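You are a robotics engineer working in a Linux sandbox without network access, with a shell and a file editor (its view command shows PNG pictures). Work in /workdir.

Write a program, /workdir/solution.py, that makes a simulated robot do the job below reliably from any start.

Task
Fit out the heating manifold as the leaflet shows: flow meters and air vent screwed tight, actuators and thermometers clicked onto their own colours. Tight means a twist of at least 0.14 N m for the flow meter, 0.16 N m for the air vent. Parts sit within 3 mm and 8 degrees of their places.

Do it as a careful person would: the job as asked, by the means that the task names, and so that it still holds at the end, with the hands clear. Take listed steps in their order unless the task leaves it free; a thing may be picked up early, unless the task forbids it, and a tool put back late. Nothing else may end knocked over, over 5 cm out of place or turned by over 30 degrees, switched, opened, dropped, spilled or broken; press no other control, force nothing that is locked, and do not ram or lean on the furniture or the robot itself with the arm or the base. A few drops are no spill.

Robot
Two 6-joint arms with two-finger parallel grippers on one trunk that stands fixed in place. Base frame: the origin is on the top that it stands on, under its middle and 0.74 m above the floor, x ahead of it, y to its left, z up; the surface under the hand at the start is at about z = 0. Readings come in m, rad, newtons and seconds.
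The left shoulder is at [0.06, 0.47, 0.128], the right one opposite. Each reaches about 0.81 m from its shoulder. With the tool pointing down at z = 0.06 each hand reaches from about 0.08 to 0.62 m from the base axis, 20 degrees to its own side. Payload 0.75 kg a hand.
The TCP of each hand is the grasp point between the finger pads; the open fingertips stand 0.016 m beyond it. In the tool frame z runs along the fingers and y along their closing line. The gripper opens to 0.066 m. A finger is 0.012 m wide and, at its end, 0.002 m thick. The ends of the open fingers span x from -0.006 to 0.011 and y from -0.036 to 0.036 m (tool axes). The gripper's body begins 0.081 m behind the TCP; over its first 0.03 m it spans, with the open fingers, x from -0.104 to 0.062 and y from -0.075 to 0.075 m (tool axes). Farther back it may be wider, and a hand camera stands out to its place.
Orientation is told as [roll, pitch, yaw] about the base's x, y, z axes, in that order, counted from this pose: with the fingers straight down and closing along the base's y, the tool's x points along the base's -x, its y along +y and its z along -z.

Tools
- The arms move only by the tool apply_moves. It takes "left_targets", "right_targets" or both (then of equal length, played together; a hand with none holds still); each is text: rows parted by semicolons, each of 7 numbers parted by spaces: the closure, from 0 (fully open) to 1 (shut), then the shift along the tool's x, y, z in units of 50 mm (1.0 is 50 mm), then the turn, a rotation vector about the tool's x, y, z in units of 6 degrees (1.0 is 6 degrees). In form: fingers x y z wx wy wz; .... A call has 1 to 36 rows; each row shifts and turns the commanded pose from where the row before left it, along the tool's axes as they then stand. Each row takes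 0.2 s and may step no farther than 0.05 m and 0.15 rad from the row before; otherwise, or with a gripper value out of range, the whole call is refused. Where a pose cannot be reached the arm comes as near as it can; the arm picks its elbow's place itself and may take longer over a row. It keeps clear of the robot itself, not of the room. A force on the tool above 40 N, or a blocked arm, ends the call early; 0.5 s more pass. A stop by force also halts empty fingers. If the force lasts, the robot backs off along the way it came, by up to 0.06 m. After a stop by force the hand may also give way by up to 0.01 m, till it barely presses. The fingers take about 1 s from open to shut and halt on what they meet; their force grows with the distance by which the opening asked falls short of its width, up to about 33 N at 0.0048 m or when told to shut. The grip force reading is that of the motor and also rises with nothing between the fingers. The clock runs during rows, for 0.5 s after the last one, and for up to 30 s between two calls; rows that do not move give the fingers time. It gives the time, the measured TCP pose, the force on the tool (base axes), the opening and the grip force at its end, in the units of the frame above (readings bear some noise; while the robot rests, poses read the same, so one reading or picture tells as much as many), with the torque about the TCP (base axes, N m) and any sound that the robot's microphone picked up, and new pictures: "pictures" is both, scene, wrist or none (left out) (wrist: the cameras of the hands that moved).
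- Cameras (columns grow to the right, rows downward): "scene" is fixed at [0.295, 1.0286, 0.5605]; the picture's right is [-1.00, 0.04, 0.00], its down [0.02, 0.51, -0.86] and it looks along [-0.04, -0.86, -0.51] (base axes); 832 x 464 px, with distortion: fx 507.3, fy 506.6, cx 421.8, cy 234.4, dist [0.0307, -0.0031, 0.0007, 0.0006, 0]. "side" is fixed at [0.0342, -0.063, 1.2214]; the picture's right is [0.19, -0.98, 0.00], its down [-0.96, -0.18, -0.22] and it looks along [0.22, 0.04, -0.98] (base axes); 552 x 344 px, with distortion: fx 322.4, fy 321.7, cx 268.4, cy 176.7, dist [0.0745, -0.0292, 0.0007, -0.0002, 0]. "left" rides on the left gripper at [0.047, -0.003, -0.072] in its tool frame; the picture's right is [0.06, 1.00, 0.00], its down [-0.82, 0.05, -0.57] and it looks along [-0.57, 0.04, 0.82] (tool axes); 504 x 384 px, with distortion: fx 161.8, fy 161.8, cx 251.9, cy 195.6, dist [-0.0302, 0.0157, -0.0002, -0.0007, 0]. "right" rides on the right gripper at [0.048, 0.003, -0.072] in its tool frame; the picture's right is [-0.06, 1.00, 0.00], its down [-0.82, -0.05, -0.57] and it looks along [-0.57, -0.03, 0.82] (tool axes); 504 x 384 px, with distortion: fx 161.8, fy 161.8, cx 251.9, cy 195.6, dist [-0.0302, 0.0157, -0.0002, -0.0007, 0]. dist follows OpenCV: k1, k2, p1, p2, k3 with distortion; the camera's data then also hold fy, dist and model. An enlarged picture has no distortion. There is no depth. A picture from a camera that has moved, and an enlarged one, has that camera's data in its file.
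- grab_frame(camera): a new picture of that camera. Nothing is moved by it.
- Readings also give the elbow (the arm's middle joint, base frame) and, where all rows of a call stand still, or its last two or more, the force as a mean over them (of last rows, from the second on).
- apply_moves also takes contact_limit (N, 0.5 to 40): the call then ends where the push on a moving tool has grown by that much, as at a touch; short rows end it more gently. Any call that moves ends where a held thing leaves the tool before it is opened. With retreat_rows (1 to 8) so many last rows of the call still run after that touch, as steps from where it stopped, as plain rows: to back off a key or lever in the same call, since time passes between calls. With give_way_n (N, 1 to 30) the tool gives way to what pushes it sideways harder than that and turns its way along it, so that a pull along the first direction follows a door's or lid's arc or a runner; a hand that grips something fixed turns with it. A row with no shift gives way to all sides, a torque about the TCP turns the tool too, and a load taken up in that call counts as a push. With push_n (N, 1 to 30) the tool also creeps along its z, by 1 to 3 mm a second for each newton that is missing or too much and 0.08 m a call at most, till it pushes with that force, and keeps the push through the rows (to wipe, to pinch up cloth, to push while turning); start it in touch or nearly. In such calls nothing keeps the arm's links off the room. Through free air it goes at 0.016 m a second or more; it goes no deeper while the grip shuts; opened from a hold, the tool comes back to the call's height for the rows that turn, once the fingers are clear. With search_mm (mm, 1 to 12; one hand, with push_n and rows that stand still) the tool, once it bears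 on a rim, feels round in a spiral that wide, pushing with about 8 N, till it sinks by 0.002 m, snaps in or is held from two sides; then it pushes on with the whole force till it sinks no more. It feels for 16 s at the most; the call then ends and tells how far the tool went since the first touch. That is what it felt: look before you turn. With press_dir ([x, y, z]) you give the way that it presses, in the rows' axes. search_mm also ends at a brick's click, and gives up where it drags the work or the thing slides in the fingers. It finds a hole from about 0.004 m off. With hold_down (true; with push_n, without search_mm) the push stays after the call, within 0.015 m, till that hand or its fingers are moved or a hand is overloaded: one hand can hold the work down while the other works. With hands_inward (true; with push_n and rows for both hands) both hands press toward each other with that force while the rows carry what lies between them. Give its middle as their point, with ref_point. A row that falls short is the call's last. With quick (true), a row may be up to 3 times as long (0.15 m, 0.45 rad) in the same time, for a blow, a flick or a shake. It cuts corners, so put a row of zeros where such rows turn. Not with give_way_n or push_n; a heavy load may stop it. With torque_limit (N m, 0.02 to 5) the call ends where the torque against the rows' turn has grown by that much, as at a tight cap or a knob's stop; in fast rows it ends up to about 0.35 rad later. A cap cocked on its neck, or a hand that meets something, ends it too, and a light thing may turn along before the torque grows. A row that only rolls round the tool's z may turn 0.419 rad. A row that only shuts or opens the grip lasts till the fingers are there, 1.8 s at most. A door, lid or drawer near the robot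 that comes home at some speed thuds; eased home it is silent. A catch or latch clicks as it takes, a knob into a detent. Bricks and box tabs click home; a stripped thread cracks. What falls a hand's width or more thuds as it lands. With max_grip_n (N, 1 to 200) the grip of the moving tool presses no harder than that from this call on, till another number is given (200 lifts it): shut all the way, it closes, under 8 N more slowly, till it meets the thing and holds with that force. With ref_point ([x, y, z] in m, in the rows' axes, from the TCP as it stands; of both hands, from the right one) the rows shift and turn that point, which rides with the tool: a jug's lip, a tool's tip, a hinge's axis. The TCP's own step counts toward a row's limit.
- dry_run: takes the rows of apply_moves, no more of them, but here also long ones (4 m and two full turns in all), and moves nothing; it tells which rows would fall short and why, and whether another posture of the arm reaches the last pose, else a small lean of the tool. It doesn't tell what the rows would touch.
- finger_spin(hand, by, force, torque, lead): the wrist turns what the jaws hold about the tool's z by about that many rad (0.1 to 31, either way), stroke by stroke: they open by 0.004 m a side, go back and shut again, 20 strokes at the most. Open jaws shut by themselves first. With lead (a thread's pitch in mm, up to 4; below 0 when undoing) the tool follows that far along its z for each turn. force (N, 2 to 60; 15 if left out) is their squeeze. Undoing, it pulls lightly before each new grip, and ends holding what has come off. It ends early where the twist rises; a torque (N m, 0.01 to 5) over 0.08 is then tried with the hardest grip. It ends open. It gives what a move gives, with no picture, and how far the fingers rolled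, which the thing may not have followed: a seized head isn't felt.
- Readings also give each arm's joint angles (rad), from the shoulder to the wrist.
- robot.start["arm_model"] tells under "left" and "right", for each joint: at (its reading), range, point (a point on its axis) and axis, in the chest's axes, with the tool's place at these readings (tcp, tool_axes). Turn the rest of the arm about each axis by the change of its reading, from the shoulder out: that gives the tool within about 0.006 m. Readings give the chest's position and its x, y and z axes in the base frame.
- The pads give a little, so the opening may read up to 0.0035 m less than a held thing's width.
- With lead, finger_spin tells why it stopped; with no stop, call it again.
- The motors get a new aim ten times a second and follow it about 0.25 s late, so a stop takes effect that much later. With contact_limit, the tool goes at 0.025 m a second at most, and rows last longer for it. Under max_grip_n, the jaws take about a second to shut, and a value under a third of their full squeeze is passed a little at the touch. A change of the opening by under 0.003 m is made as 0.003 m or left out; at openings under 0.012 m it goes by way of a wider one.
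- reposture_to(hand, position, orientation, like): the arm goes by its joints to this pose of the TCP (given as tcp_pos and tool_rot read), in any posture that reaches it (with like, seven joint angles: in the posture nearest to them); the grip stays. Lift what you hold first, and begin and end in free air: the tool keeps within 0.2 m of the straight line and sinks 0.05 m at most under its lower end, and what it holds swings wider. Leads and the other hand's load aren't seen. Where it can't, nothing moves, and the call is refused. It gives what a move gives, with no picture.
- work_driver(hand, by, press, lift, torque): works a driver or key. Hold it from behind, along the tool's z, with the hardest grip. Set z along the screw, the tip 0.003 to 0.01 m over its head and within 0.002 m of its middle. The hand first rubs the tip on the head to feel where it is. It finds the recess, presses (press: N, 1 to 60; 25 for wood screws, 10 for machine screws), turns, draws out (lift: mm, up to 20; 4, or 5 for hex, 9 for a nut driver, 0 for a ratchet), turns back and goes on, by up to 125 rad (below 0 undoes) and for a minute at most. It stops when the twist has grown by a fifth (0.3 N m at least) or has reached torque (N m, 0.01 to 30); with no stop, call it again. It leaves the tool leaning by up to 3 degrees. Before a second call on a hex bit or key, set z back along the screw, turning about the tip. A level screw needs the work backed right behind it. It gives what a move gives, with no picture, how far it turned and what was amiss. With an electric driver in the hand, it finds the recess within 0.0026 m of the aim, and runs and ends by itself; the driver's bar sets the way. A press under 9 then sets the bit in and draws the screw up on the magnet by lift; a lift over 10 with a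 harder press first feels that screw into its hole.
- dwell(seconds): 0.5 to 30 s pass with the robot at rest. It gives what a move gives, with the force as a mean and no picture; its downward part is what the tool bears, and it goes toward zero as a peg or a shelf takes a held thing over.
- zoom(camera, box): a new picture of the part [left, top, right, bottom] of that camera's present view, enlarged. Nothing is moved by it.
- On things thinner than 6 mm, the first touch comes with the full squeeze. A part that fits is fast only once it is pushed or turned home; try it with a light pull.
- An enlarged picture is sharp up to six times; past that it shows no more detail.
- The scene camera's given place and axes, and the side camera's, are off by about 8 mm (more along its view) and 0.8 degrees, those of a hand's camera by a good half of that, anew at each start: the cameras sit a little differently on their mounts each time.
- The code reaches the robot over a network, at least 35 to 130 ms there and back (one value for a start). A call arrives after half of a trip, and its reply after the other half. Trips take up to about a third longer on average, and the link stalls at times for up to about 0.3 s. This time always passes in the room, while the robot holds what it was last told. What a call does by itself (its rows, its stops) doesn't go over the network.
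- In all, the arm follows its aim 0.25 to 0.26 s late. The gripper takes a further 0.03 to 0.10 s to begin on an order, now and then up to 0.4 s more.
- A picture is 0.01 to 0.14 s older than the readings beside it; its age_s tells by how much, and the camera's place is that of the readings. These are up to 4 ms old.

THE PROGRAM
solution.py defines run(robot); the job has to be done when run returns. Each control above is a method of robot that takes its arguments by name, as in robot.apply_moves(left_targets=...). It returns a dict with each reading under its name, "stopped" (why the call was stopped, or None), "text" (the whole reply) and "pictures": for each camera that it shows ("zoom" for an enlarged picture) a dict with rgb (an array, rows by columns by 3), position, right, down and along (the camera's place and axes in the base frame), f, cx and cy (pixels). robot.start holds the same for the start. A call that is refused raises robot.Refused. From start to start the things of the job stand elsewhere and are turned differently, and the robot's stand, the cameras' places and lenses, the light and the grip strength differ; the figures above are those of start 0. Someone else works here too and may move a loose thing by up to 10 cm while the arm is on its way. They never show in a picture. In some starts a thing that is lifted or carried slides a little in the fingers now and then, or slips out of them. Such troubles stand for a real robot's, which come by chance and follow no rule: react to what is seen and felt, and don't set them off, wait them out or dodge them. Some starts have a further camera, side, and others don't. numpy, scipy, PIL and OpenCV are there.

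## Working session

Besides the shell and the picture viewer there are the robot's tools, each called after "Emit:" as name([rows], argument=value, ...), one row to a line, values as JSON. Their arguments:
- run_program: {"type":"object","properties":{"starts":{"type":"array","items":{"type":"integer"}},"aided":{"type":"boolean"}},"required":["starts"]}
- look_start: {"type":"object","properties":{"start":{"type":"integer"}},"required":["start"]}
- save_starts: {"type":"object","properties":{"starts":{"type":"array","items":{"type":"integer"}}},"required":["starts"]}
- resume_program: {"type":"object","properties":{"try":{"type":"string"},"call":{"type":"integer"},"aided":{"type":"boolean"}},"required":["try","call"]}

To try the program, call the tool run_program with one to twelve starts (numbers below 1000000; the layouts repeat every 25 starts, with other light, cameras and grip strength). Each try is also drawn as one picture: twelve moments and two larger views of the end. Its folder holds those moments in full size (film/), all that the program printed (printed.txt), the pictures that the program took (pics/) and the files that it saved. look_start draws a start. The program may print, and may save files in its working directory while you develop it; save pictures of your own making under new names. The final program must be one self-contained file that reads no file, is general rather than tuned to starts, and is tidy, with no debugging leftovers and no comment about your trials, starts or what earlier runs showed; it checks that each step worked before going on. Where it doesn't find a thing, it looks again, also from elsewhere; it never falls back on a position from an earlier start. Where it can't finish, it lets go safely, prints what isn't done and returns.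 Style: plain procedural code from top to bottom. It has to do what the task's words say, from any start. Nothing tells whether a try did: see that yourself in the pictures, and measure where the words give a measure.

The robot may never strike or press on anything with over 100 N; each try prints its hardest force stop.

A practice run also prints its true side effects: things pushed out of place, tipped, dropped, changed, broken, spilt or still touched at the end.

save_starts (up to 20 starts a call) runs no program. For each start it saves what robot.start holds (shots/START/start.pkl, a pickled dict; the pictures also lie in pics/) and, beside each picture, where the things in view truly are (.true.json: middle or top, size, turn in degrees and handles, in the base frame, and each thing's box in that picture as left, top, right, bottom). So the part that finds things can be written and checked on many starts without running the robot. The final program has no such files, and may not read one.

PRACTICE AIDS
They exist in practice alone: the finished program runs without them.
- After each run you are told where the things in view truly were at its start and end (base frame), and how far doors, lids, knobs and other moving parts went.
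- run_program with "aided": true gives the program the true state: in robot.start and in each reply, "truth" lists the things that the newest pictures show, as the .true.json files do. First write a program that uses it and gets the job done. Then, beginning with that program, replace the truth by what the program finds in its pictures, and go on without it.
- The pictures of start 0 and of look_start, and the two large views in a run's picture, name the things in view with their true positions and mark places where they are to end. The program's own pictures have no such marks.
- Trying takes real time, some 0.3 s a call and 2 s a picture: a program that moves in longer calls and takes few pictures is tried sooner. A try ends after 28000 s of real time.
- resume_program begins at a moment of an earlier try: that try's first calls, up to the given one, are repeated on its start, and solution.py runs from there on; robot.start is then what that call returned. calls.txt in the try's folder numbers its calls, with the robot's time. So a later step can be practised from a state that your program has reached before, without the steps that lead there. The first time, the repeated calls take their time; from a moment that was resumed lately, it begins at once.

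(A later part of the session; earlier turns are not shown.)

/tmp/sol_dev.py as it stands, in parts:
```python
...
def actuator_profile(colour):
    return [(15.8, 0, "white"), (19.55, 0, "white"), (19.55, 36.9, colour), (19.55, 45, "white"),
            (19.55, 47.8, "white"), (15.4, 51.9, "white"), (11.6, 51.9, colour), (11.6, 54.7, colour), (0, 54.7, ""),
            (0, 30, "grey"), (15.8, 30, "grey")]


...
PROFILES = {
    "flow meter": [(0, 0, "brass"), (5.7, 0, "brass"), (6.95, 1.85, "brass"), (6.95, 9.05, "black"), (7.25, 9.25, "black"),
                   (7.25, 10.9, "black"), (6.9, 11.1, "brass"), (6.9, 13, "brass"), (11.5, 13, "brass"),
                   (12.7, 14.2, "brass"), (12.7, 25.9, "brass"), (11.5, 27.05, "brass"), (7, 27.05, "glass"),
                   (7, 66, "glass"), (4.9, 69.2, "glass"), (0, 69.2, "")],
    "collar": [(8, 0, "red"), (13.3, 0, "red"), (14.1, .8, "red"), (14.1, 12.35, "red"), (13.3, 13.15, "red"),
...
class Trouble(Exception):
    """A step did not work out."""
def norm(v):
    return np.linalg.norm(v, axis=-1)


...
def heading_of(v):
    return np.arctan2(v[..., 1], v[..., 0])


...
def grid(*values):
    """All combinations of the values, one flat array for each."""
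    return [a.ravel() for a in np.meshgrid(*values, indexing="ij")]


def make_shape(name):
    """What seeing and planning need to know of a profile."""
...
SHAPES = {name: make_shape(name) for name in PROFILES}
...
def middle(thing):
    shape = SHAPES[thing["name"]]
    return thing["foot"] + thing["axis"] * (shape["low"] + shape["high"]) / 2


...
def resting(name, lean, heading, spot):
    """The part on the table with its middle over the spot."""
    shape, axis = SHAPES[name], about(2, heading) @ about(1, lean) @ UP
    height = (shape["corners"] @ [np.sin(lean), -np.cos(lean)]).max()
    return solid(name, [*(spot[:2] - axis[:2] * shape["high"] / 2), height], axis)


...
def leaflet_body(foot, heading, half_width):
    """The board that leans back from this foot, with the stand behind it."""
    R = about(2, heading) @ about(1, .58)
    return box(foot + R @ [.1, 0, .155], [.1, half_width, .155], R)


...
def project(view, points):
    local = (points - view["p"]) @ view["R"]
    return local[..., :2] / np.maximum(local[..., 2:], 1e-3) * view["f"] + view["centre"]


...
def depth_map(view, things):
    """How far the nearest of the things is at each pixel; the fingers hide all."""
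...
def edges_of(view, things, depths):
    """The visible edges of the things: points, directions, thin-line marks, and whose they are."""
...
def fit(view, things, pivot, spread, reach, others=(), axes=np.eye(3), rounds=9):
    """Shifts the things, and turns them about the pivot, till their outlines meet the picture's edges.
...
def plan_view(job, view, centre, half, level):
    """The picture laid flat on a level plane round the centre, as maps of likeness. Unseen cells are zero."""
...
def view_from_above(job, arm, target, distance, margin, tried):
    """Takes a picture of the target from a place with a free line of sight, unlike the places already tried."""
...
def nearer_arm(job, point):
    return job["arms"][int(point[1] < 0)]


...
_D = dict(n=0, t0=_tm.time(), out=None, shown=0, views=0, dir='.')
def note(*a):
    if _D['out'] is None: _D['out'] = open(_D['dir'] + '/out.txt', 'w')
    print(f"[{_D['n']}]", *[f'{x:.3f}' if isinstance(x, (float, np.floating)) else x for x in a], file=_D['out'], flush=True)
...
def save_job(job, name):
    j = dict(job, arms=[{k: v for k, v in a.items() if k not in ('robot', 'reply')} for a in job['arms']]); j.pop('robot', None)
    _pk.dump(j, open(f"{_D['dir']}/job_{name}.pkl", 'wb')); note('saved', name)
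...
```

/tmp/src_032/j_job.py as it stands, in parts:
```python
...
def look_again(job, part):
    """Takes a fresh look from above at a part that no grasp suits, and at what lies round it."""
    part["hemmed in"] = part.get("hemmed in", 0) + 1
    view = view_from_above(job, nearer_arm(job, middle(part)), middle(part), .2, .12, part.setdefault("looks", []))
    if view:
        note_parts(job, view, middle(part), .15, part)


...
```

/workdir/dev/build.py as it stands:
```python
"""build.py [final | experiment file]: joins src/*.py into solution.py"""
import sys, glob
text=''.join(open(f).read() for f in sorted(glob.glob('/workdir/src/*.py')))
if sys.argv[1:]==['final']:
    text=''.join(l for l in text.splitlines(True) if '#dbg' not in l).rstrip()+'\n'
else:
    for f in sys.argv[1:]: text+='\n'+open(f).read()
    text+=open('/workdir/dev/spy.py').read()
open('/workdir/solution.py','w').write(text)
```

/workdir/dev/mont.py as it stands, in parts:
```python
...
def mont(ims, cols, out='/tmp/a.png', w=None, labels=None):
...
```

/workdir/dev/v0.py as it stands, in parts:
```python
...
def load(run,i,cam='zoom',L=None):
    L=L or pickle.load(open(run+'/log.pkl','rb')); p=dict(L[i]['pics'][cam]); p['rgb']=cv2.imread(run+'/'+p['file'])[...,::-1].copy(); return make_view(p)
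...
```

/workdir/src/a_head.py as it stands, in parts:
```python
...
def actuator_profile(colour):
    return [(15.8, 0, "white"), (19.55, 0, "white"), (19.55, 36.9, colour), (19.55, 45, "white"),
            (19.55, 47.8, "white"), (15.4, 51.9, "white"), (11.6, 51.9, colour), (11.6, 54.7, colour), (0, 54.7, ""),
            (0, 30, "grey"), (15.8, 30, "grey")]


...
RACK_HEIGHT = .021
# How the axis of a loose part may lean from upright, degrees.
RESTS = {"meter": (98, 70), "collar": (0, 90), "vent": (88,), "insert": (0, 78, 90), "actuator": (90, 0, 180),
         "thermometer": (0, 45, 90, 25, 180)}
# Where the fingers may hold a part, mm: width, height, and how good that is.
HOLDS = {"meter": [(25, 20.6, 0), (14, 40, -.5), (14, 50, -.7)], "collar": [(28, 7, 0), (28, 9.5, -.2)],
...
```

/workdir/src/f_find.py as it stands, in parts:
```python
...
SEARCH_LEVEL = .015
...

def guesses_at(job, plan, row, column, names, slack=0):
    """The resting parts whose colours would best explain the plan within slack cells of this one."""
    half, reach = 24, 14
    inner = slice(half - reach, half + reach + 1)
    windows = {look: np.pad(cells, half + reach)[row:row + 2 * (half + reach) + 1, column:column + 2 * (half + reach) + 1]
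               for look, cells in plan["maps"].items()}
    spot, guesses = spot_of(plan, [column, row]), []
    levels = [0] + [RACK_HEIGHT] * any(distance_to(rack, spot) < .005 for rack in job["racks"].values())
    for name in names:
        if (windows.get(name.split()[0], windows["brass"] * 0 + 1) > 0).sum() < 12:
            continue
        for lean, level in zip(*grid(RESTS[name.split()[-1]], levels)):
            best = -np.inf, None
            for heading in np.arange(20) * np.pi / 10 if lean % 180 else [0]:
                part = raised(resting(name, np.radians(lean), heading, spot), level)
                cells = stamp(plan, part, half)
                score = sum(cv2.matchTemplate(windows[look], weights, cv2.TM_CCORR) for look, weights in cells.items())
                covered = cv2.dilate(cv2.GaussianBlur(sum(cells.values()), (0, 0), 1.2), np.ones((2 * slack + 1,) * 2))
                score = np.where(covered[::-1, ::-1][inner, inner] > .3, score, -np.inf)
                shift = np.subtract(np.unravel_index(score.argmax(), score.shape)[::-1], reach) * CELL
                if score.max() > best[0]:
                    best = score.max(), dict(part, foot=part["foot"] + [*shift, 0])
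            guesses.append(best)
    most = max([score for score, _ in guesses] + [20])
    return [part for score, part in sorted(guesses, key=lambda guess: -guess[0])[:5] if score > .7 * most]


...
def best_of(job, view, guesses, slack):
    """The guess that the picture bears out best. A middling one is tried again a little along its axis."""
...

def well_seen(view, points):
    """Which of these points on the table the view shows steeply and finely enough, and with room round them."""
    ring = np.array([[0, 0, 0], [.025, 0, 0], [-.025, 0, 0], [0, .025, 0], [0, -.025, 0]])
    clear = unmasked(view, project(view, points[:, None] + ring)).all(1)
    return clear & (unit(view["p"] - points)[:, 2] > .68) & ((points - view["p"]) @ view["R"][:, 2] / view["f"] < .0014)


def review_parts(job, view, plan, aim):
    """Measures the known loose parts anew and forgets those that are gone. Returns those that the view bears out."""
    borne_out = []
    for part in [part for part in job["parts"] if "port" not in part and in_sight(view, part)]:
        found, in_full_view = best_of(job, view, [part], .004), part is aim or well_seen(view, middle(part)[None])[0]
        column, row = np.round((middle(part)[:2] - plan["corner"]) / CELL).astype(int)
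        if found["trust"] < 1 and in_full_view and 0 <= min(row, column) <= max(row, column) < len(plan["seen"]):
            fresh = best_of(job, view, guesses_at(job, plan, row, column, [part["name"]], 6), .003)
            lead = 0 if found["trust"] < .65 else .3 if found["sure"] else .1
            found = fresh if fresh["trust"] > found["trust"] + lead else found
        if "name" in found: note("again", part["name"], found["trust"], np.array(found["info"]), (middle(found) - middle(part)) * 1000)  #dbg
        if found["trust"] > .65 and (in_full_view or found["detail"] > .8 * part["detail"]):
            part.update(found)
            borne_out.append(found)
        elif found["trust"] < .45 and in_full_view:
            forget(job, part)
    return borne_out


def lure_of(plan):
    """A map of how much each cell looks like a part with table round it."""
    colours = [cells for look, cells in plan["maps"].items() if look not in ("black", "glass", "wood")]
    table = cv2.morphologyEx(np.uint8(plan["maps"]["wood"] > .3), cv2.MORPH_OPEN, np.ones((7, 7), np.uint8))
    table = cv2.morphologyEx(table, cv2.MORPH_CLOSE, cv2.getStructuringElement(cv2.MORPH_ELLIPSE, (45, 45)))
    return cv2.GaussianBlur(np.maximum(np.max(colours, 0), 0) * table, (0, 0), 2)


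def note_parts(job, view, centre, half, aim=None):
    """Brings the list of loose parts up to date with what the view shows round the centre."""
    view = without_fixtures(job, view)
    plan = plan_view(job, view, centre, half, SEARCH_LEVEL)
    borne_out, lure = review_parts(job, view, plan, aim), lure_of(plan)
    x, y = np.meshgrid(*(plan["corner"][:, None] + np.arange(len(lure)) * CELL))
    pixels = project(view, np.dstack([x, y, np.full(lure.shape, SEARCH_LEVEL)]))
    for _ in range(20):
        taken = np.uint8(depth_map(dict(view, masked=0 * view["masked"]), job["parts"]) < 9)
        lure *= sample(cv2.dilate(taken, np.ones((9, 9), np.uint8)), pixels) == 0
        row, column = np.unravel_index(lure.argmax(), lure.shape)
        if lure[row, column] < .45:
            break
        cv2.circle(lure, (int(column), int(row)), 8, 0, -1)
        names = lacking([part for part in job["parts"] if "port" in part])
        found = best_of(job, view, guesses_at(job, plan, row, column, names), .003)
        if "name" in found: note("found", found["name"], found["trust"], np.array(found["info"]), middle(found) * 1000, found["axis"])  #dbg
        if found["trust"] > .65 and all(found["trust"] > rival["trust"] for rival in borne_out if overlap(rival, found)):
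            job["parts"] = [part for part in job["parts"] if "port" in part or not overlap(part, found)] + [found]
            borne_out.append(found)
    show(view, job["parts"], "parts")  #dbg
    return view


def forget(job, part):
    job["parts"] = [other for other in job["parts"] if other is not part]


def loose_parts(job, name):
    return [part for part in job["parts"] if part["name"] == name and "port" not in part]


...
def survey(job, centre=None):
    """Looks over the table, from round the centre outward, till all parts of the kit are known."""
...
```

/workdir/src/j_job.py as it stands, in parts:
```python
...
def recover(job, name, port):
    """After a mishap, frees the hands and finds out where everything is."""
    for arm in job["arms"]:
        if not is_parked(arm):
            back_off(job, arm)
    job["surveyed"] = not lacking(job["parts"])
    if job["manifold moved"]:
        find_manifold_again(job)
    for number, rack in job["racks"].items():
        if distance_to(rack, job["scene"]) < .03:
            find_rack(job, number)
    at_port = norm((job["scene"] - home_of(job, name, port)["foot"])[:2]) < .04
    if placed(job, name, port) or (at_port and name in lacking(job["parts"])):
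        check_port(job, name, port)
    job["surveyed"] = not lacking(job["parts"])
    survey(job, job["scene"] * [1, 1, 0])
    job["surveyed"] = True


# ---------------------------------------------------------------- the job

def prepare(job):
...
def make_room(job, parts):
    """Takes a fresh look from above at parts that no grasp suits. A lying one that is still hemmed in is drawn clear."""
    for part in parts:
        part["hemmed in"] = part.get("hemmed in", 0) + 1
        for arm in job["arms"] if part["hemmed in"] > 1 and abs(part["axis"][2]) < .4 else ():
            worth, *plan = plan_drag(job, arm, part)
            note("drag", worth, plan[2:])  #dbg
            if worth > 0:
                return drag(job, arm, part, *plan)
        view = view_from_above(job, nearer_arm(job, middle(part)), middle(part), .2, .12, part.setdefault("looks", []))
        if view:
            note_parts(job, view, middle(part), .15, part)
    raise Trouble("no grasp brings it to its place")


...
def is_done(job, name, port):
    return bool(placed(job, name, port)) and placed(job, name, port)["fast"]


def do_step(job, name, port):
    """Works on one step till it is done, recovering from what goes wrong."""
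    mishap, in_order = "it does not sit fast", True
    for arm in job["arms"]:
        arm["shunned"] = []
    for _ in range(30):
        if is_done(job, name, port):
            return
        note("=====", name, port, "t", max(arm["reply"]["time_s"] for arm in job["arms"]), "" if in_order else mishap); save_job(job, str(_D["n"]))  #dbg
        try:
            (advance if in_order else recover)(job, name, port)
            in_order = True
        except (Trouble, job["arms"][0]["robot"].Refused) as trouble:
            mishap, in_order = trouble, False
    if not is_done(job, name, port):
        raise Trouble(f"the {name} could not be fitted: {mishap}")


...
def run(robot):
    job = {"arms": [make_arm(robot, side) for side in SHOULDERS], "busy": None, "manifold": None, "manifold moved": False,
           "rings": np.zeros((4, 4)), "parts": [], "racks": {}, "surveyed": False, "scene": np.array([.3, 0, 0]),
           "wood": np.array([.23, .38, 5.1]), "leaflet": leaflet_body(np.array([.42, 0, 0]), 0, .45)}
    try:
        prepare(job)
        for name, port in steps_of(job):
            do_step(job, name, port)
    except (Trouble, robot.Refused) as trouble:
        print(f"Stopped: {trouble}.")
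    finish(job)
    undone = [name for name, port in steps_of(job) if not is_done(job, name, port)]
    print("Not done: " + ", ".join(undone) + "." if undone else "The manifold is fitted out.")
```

```bash
cd /workdir && cat ed.py; cp -r src /tmp/src_v1 && python3 - <<'E'
import re
def sub(f,a,b):
    t=open(f).read(); assert t.count(a)==1,(f,a,t.count(a)); open(f,'w').write(t.replace(a,b))
sub('src/a_head.py','''# How the axis of a loose part may lean from upright, degrees.
RESTS = {"meter": (98, 70), "collar": (0, 90), "vent": (88,), "insert": (0, 78, 90), "actuator": (90, 0, 180),
         "thermometer": (0, 45, 90, 25, 180)}
''','''# How the axis of a loose part may lean from upright, degrees: as it commonly rests, and if it is balanced or propped up.
RESTS = {"meter": (98, 70), "collar": (0, 90), "vent": (88,), "insert": (0, 78, 90), "actuator": (90, 0, 180, 139),
         "thermometer": (0, 45, 90, 25, 180)}
SLANTS = {kind: range(0, 91 if kind == "collar" else 181, 12) for kind in RESTS}
''')
f='src/f_find.py'
sub(f,'''def guesses_at(job, plan, row, column, names, slack=0):
    """The resting parts whose colours would best explain the plan within slack cells of this one."""''','''def guesses_at(job, plan, row, column, names, leans, slack):
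    """The parts, resting at these leans, whose colours would best explain the plan within slack cells of this one."""''')
sub(f,'grid(RESTS[name.split()[-1]], levels)','grid(leans[name.split()[-1]], levels)')
sub(f,'''def well_seen(view, points):''','''def part_at(job, view, plan, row, column, names, slack=0):
    """The part that best explains this cell of the plan. One that keeps giving trouble is tried at every slant."""
    found = best_of(job, view, guesses_at(job, plan, row, column, names, RESTS, slack), .003)
    if job["troublesome"] not in names or found["trust"] > 1:
        return found
    slanted = best_of(job, view, guesses_at(job, plan, row, column, [job["troublesome"]], SLANTS, slack), .003)
    if "name" in slanted: note("slanted", slanted["trust"], found["trust"], slanted["axis"])  #dbg
    return slanted if slanted["trust"] > max(found["trust"] + .15, .85) else found


def well_seen(view, points):''')
sub(f,'fresh = best_of(job, view, guesses_at(job, plan, row, column, [part["name"]], 6), .003)','fresh = part_at(job, view, plan, row, column, [part["name"]], 6)')
sub(f,'found = best_of(job, view, guesses_at(job, plan, row, column, names), .003)\n        if "name"','found = part_at(job, view, plan, row, column, names)\n        if "name"')
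f='src/j_job.py'
sub(f,'''    mishap, in_order = "it does not sit fast", True
''','''    mishaps, in_order = [], True
''')
sub(f,'''        note("=====", name, port, "t", max(arm["reply"]["time_s"] for arm in job["arms"]), "" if in_order else mishap); save_job(job, str(_D["n"]))  #dbg
''','''        job["troublesome"] = name if len(mishaps) > 1 else None
        note("=====", name, port, "t", max(arm["reply"]["time_s"] for arm in job["arms"]), "" if in_order else mishaps[-1]); save_job(job, str(_D["n"]))  #dbg
''')
sub(f,'''            mishap, in_order = trouble, False
    if not is_done(job, name, port):
        raise Trouble(f"the {name} could not be fitted: {mishap}")''','''            mishaps.append(trouble)
            in_order = False
    if not is_done(job, name, port):
        raise Trouble(f"the {name} could not be fitted: {mishaps[-1] if mishaps else 'it does not sit fast'}")''')
sub(f,'''"wood": np.array([.23, .38, 5.1]), "leaflet": leaflet_body(np.array([.42, 0, 0]), 0, .45)}''','''"troublesome": None, "wood": np.array([.23, .38, 5.1]), "leaflet": leaflet_body(np.array([.42, 0, 0]), 0, .45)}''')
E
grep -n "guesses_at" src/*.py
cat > /tmp/t72.py <<'E'
import json
job={"manifold":(np.array([.324,.003,.092]),np.eye(3)),"parts":[],"racks":{},"surveyed":True,"troublesome":None,"wood":np.array([.23,.38,5.1]),"leaflet":leaflet_body(np.array([.56,.1,0]),0,.225)}
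keep=RESTS["actuator"]; ims=[]
for n in (738,743,752,757,763,774):
    c=json.load(open(f'/workdir/runs/042_start72/pics/{n}_zoom.json')); rgb=cv2.imread(f'/workdir/runs/042_start72/pics/{n}_zoom.png')[...,::-1].copy()
    view=dict(p=np.array(c['position']),R=np.column_stack([c['right'],c['down'],c['along']]),f=c['f'],centre=np.array([c['cx'],c['cy']]),rgb=rgb,size=np.array(rgb.shape[1::-1]),lab=cv2.cvtColor(cv2.GaussianBlur(np.float32(rgb)/255,(0,0),.9),cv2.COLOR_RGB2Lab),masked=np.zeros(rgb.shape[:2],np.uint8))
    plan=plan_view(job,view,np.array([.548,-.213,0]),.055,SEARCH_LEVEL); lure=lure_of(plan); lure[:8]=0; lure[-8:]=0; row,col=np.unravel_index(lure.argmax(),lure.shape)
    out=[]
    for rests,tr in ((keep[:3],None),(keep[:3],"orange actuator"),(keep,None)):
        RESTS["actuator"]=rests; job["troublesome"]=tr; t=time.time()
        f=part_at(job,view,plan,row,col,["orange actuator","red thermometer","blue thermometer"])
        out.append(f"{f.get('name')} trust {f['trust']:.2f} lean {np.degrees(np.arccos(f['axis'][2])):.0f} z {middle(f)[2]*1e3:.0f} {time.time()-t:.1f}s" if 'name' in f else 'none')
    print(n,' | '.join(out))
E
./rx /tmp/t72.py
```

```text
def sub(f,a,b,n=1):
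    t=open('/workdir/src/'+f).read(); assert a in t,(f,a); open('/workdir/src/'+f,'w').write(t.replace(a,b) if n==0 else t.replace(a,b,n))
def fn(f,name,text):
    """replaces a whole top-level function"""
    import re
    t=open('/workdir/src/'+f).read(); i=t.index('def '+name+'(') if t.startswith('def '+name+'(') else t.index('\ndef '+name+'(')+1
    m=re.search(r'\n\n\n(?=\S)|\n*\Z',t[i:]); j=i+m.start()
    open('/workdir/src/'+f,'w').write(t[:i]+text.strip('\n')+t[j:])
src/f_find.py:104:def guesses_at(job, plan, row, column, names, leans, slack):
src/f_find.py:185:    found = best_of(job, view, guesses_at(job, plan, row, column, names, RESTS, slack), .003)
src/f_find.py:188:    slanted = best_of(job, view, guesses_at(job, plan, row, column, [job["troublesome"]], SLANTS, slack), .003)
738 orange actuator trust 0.93 lean 180 z 27 0.2s | orange actuator trust 0.93 lean 180 z 27 1.2s | orange actuator trust 0.93 lean 180 z 27 0.3s
743 orange actuator trust 0.83 lean 179 z 27 0.2s | orange actuator trust 0.83 lean 179 z 27 1.2s | orange actuator trust 0.83 lean 179 z 27 0.3s
752 orange actuator trust 0.88 lean 178 z 27 0.3s | orange actuator trust 0.88 lean 178 z 27 1.2s | orange actuator trust 0.88 lean 178 z 27 0.4s
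757 orange actuator trust 1.09 lean 175 z 27 0.2s | orange actuator trust 1.09 lean 175 z 27 0.2s | orange actuator trust 1.15 lean 143 z 28 0.3s
763 orange actuator trust 0.97 lean 179 z 27 0.2s | orange actuator trust 0.97 lean 179 z 27 1.2s | orange actuator trust 0.97 lean 179 z 27 0.3s
774 orange actuator trust 1.12 lean 175 z 27 0.2s | orange actuator trust 1.12 lean 175 z 27 0.2s | orange actuator trust 1.15 lean 143 z 28 0.3s
```

```bash
cd /workdir && cat > /tmp/t72b.py <<'E'
import json
job={"manifold":(np.array([.324,.003,.092]),np.eye(3)),"parts":[],"racks":{},"surveyed":True,"troublesome":None,"wood":np.array([.23,.38,5.1]),"leaflet":leaflet_body(np.array([.56,.1,0]),0,.225)}
ims=[];labs=[]
for n in (738,743,752,757,763,740,745,754):
    c=json.load(open(f'/workdir/runs/042_start72/pics/{n}_zoom.json')); rgb=cv2.imread(f'/workdir/runs/042_start72/pics/{n}_zoom.png')[...,::-1].copy()
    view=dict(p=np.array(c['position']),R=np.column_stack([c['right'],c['down'],c['along']]),f=c['f'],centre=np.array([c['cx'],c['cy']]),rgb=rgb,size=np.array(rgb.shape[1::-1]),lab=cv2.cvtColor(cv2.GaussianBlur(np.float32(rgb)/255,(0,0),.9),cv2.COLOR_RGB2Lab),masked=np.zeros(rgb.shape[:2],np.uint8))
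    plan=plan_view(job,view,np.array([.548,-.213,0]),.055,SEARCH_LEVEL); lure=lure_of(plan); lure[:8]=0; lure[-8:]=0; row,col=np.unravel_index(lure.argmax(),lure.shape)
    out=[]
    for lean in (90,139,180):
        g=guesses_at(job,plan,row,col,["orange actuator"],{"actuator":[lean]},6 if n in (740,745,754) else 0)
        if not g: out.append(f'{lean}: none'); ims.append(np.zeros((200,200,3),np.uint8)); labs.append(''); continue
        f=best_of(job,view,g,.003)
        out.append(f"{lean}: trust {f['trust']:.2f} {np.array(f['info'])} hd {np.degrees(heading_of(f['axis'])):.0f} lean {np.degrees(np.arccos(f['axis'][2])):.0f}")
        u=project(view,middle(f)); s=.05*view['f']/norm(middle(f)-view['p']); k=100/s
        im=cv2.warpAffine(rgb[...,::-1].copy(),np.array([[k,0,100-k*u[0]],[0,k,100-k*u[1]]]),(200,200),flags=cv2.INTER_CUBIC)
        for v in project(view,edges_of(view,[f],depth_map(view,[]))[0]): cv2.circle(im,tuple(np.int32((v-u)*k+100)),1,(0,255,0),-1)
        ims.append(im); labs.append(f"{n} {lean} {f['trust']:.2f}")
    print(n,' | '.join(out))
mont(ims,6,w=250,labels=labs)
E
./rx /tmp/t72b.py
```

```text
738 90: none | 139: trust 0.78 [  0.49 119.     0.58   0.16   0.57] hd -2 lean 140 | 180: trust 0.93 [ 0.57 91.    0.74 -0.    0.37] hd 114 lean 180
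743 90: none | 139: trust 0.74 [  0.49 122.     0.52   0.22   0.59] hd -2 lean 140 | 180: trust 0.83 [ 0.53 91.    0.63 -0.    0.32] hd 137 lean 179
752 90: none | 139: trust 0.76 [  0.5  119.     0.54   0.22   0.62] hd -2 lean 140 | 180: trust 0.88 [ 0.57 91.    0.66 -0.01  0.36] hd 143 lean 178
757 90: trust 0.25 [  0.45 117.     0.34  -0.68   0.53] hd -2 lean 92 | 139: trust 1.15 [  0.7  119.     0.84   0.37   0.78] hd -2 lean 143 | 180: trust 1.09 [ 0.65 91.    0.91 -0.04  0.4 ] hd 85 lean 175
763 90: none | 139: trust 0.82 [  0.51 122.     0.61   0.15   0.58] hd -3 lean 140 | 180: trust 0.97 [ 0.58 94.    0.78 -0.    0.37] hd -149 lean 179
740 90: trust -0.12 [  0.09 264.     0.59  -0.74  -0.57] hd 71 lean 92 | 139: trust 0.54 [  0.22 311.     0.7    0.33  -0.22] hd -6 lean 141 | 180: trust 0.12 [  0.07 305.     0.47  -0.17  -0.4 ] hd -93 lean 177
745 90: trust -0.16 [  0.16 262.     0.49  -0.86  -0.54] hd 37 lean 92 | 139: trust 0.19 [  0.17 301.     0.52  -0.28  -0.45] hd 60 lean 139 | 180: trust -0.09 [  0.08 244.     0.07  -0.29  -0.12] hd 55 lean 179
754 90: none | 139: none | 180: none
```

View /tmp/a.png

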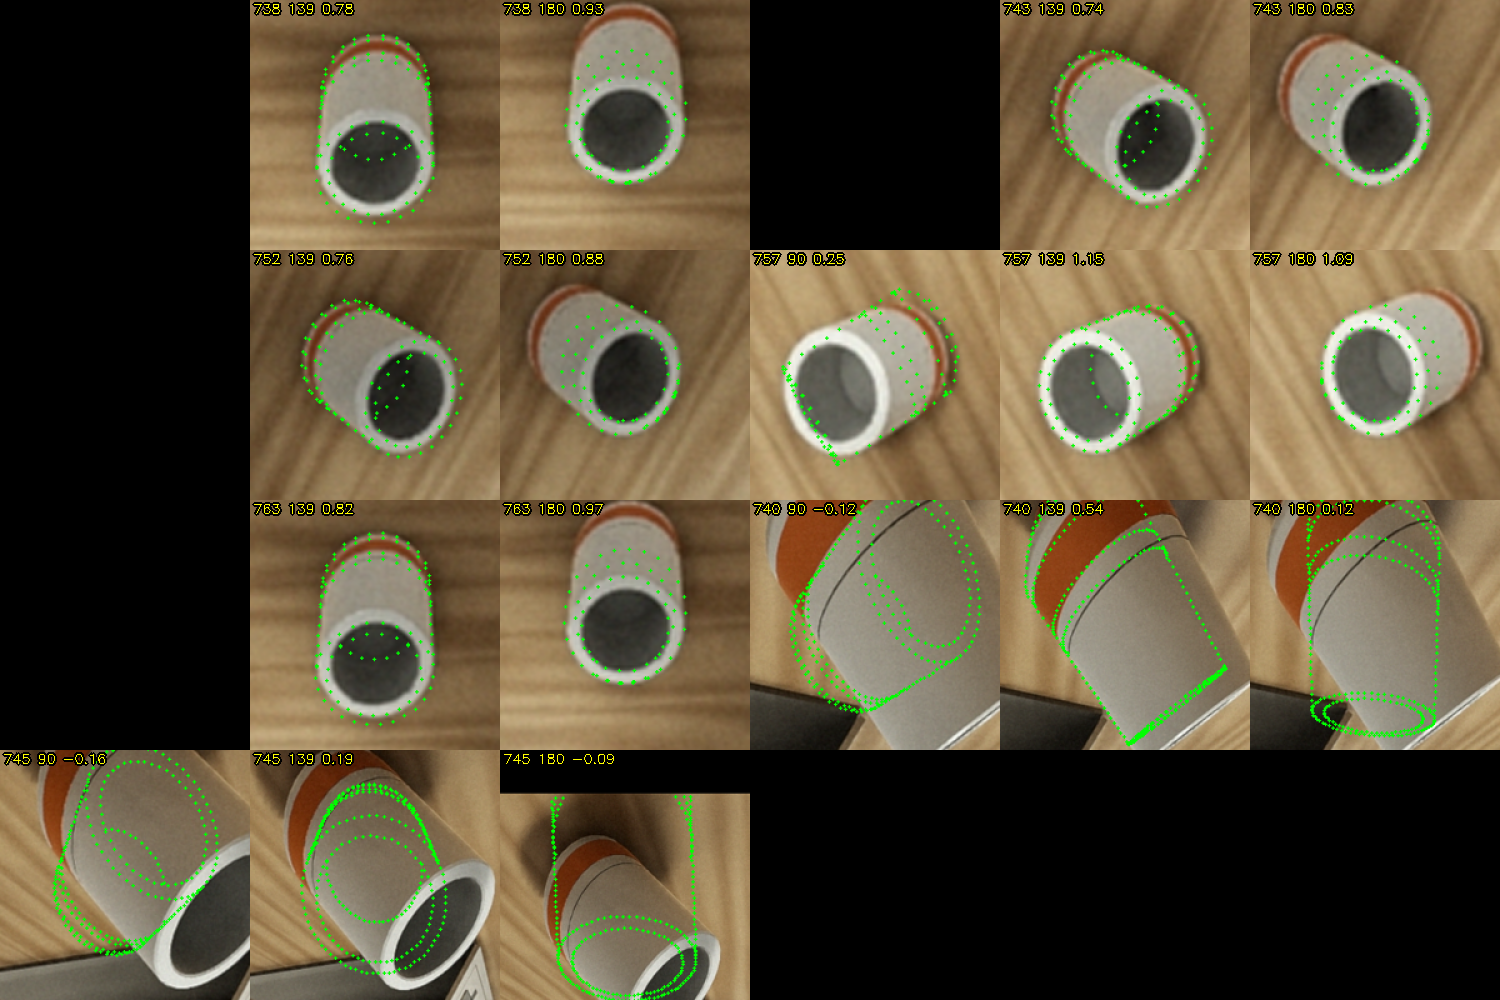

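```bash
cd /workdir && grep -n "def view_from_above" -A32 src/*.py | cut -d- -f3- ; cat > /tmp/t72c.py <<'E'
import json
ims=[];labs=[]
for n in (754,770,776,757):
    c=json.load(open(f'/workdir/runs/042_start72/pics/{n}_zoom.json')); rgb=cv2.imread(f'/workdir/runs/042_start72/pics/{n}_zoom.png')[...,::-1].copy()
    view=dict(p=np.array(c['position']),R=np.column_stack([c['right'],c['down'],c['along']]),f=c['f'],centre=np.array([c['cx'],c['cy']]),rgb=rgb,size=np.array(rgb.shape[1::-1]),lab=cv2.cvtColor(cv2.GaussianBlur(np.float32(rgb)/255,(0,0),.9),cv2.COLOR_RGB2Lab),masked=np.zeros(rgb.shape[:2],np.uint8))
    rng=np.random.default_rng(0); best=None
    for k in range(150):
        g=resting("orange actuator",np.radians(142),np.radians(-6),np.array([.548,-.213,0])); g['foot']+=rng.normal(0,.01,3)
        for reach in (.006,.002): f=fit(view,[g],middle(g),[.01,.01,.01,.1,.1,.1],reach); g=f['things'][0]
        if best is None or f['quality']>best['quality']: best=f
    g=best['things'][0]; res=[]
    for d in (30,32,33,34,36,38):
        PROFILES["orange actuator"]=actuator_profile("orange")[:-2]+[(0,d,"grey"),(15.8,d,"grey")]; SHAPES["orange actuator"]=make_shape("orange actuator")
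        f=fit(view,[g],middle(g),[.003]*3+[.05]*3,.001); res.append(f"{d}:{f['quality']:.2f}")
        if d in (30,33):
            t=f['things'][0]; u=project(view,middle(t)); s=.04*view['f']/norm(middle(t)-view['p']); k=200/s
            im=cv2.warpAffine(rgb[...,::-1].copy(),np.array([[k,0,200-k*u[0]],[0,k,200-k*u[1]]]),(400,400),flags=cv2.INTER_CUBIC)
            for v in project(view,edges_of(view,[t],depth_map(view,[]))[0]): cv2.circle(im,tuple(np.int32((v-u)*k+200)),1,(0,255,0),-1)
            ims.append(im); labs.append(f"{n} floor {d}")
    print(n,res,np.degrees(np.arccos(g['axis'][2])))
mont(ims,4,w=380,labels=labs)
E
./rx /tmp/t72c.py
```

```text
src/d_see.py:251:def view_from_above(job, arm, target, distance, margin, tried):
    """Takes a picture of the target from a place with a free line of sight, unlike the places already tried."""
    q = np.vstack([viewpoints(job, arm, target, distance * share, .85) for share in (1, 1.25)])
    if not len(q):
        return None
    eyes = camera_pose(arm, q)[0]
    rays = target + unit(eyes - target)[:, None] * np.arange(.03, .15, .015)[:, None]
    free = np.min([distance_to(body, rays).min(1) for body in fixed_bodies(job) if body["centre"][2] > .03], 0)
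    cost = .25 * effort(arm, q) + 2 * angle_between(eyes - target, UP) + 4 * norm(eyes - target)
    cost -= 60 * np.minimum(free, .015)
    cost += sum(1.5 * np.exp(-(norm(eyes - eye) / .08) ** 2) for eye in tried)
    tried.append(eyes[cost.argmin()])
    take_turn(job, arm)
    travel(job, arm, q[cost.argmin()])
    return look(arm, target, margin)


def nearer_arm(job, point):
    return job["arms"][int(point[1] < 0)]


754 ['30:0.53', '32:0.59', '33:0.61', '34:0.60', '36:0.56', '38:0.54'] 143.8692669250322
770 ['30:0.56', '32:0.63', '33:0.65', '34:0.65', '36:0.61', '38:0.58'] 144.1520544797862
776 ['30:0.24', '32:0.24', '33:0.25', '34:0.25', '36:0.27', '38:0.29'] 144.00421125284385
757 ['30:0.71', '32:0.73', '33:0.74', '34:0.74', '36:0.75', '38:0.72'] 143.88002194233457
```

View /tmp/a.png

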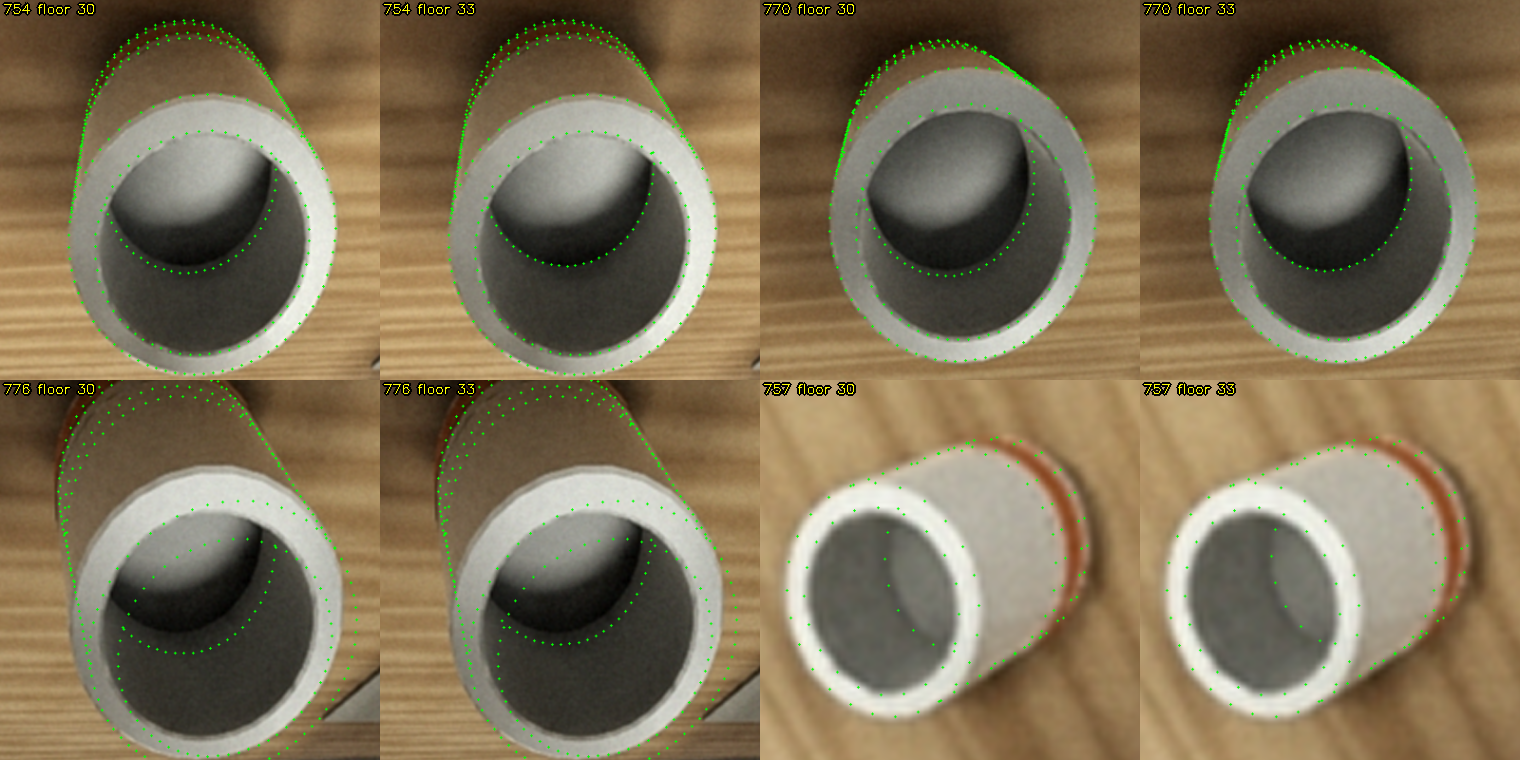

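```bash
cd /workdir && python3 - <<'E'
from ed import *
sub('a_head.py','(0, 30, "grey"), (15.8, 30, "grey")','(0, 33, "grey"), (15.8, 33, "grey")')
sub('a_head.py','(90, 0, 180, 139)','(90, 0, 180, 144)')
sub('j_job.py','''        view = view_from_above(job, nearer_arm(job, middle(part)), middle(part), .2, .12, part.setdefault("looks", []))
        if view:
            note_parts(job, view, middle(part), .15, part)
''','''        look_again(job, part, .12)
''')
sub('f_find.py','''def forget(job, part):''','''def look_again(job, part, margin):
    """Measures a loose part, and what lies within the margin, in an enlarged picture, each time from another place."""
    view = view_from_above(job, nearer_arm(job, middle(part)), middle(part), .2, margin, part.setdefault("looks", []))
    if view:
        note_parts(job, view, middle(part), .15, part)


def forget(job, part):''')
sub('j_job.py','''    survey(job, job["scene"] * [1, 1, 0])
    job["surveyed"] = True
''','''    survey(job, job["scene"] * [1, 1, 0])
    job["surveyed"] = True
    for part in loose_parts(job, job["troublesome"]):
        if part["detail"] < 1500:
            look_again(job, part, .07)
''')
E
python3 dev/build.py && awk '{ if (length($0)>124 && $0 !~ /#dbg/) print FILENAME": "FNR }' src/*.py; grep -n '"detail"\|detail=' src/*.py | cut -c1-160; diff -r /tmp/src_v1 src | grep -c '^[<>]'; cat sm lg
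```

```text
src/f_find.py:170:                detail=view["f"] / norm(middle(part) - view["p"]))
src/f_find.py:211:        if found["trust"] > .65 and (in_full_view or found["detail"] > .8 * part["detail"]):
src/h_handle.py:183:    let_go(job, arm, dict(place, detail=0), PICK_RISE)
src/j_job.py:78:        if part["detail"] < 1500:
53
#!/usr/bin/env python3
# summary of runs: one token per action, mishaps spelled out
import sys,glob,re
for pat in sys.argv[1:]:
  for d in sorted(glob.glob('/workdir/runs/'+pat+'*')):
    L=open(d+'/out.txt').read().splitlines(); out=[]; last=None; cur=''
    steps=[l for l in L if '=====' in l]
    taps=sum(' above ' in l for l in L); stag=sum('staging' in l for l in L); press=sum('push 6 0' in l for l in L)
    tw=[np for np in (re.findall(r'[-\d.]+',l.split('twists')[1]) for l in L if 'twists' in l)]
    print(d.split('/')[-1], 'prep',steps[0].split(' t ')[1].split()[0] if steps else None,'acts',len(steps),'taps',taps,'staging',stag,'twists',' '.join(t[-1] for t in tw),'|',L[-1][:50])
    for l in steps:
        m=re.match(r'(\[\d+\]) ===== (.*) t ([\d.]+) (.+)',l)
        if m: print('    ',m[1],m[2],':',m[4][:110])
    for l in L:
        if '   >' in l and 'torque grew' not in l and 'heard: snap' not in l: print('    ',re.sub(r'; the commanded.*| +>|apply_moves \{\}','',l)[:130])
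#!/bin/sh
# lg RUN [from call] [to call] [width]
d=$(ls -d /workdir/runs/$1* | tail -1)
awk -v a=${2:-0} -v b=${3:-99999} '{ if (match($0,/^\[[0-9]+\]/)) n=substr($0,2,RLENGTH-2)+0; if (n>=a && n<=b) print }' $d/out.txt | grep -v -E "${X:-saved|settle}" | sed -E 's/ sd \[.*//; s/; the commanded pose.*//; s/  +/ /g; s/\[ /[/g' | cut -c1-${4:-150}
```

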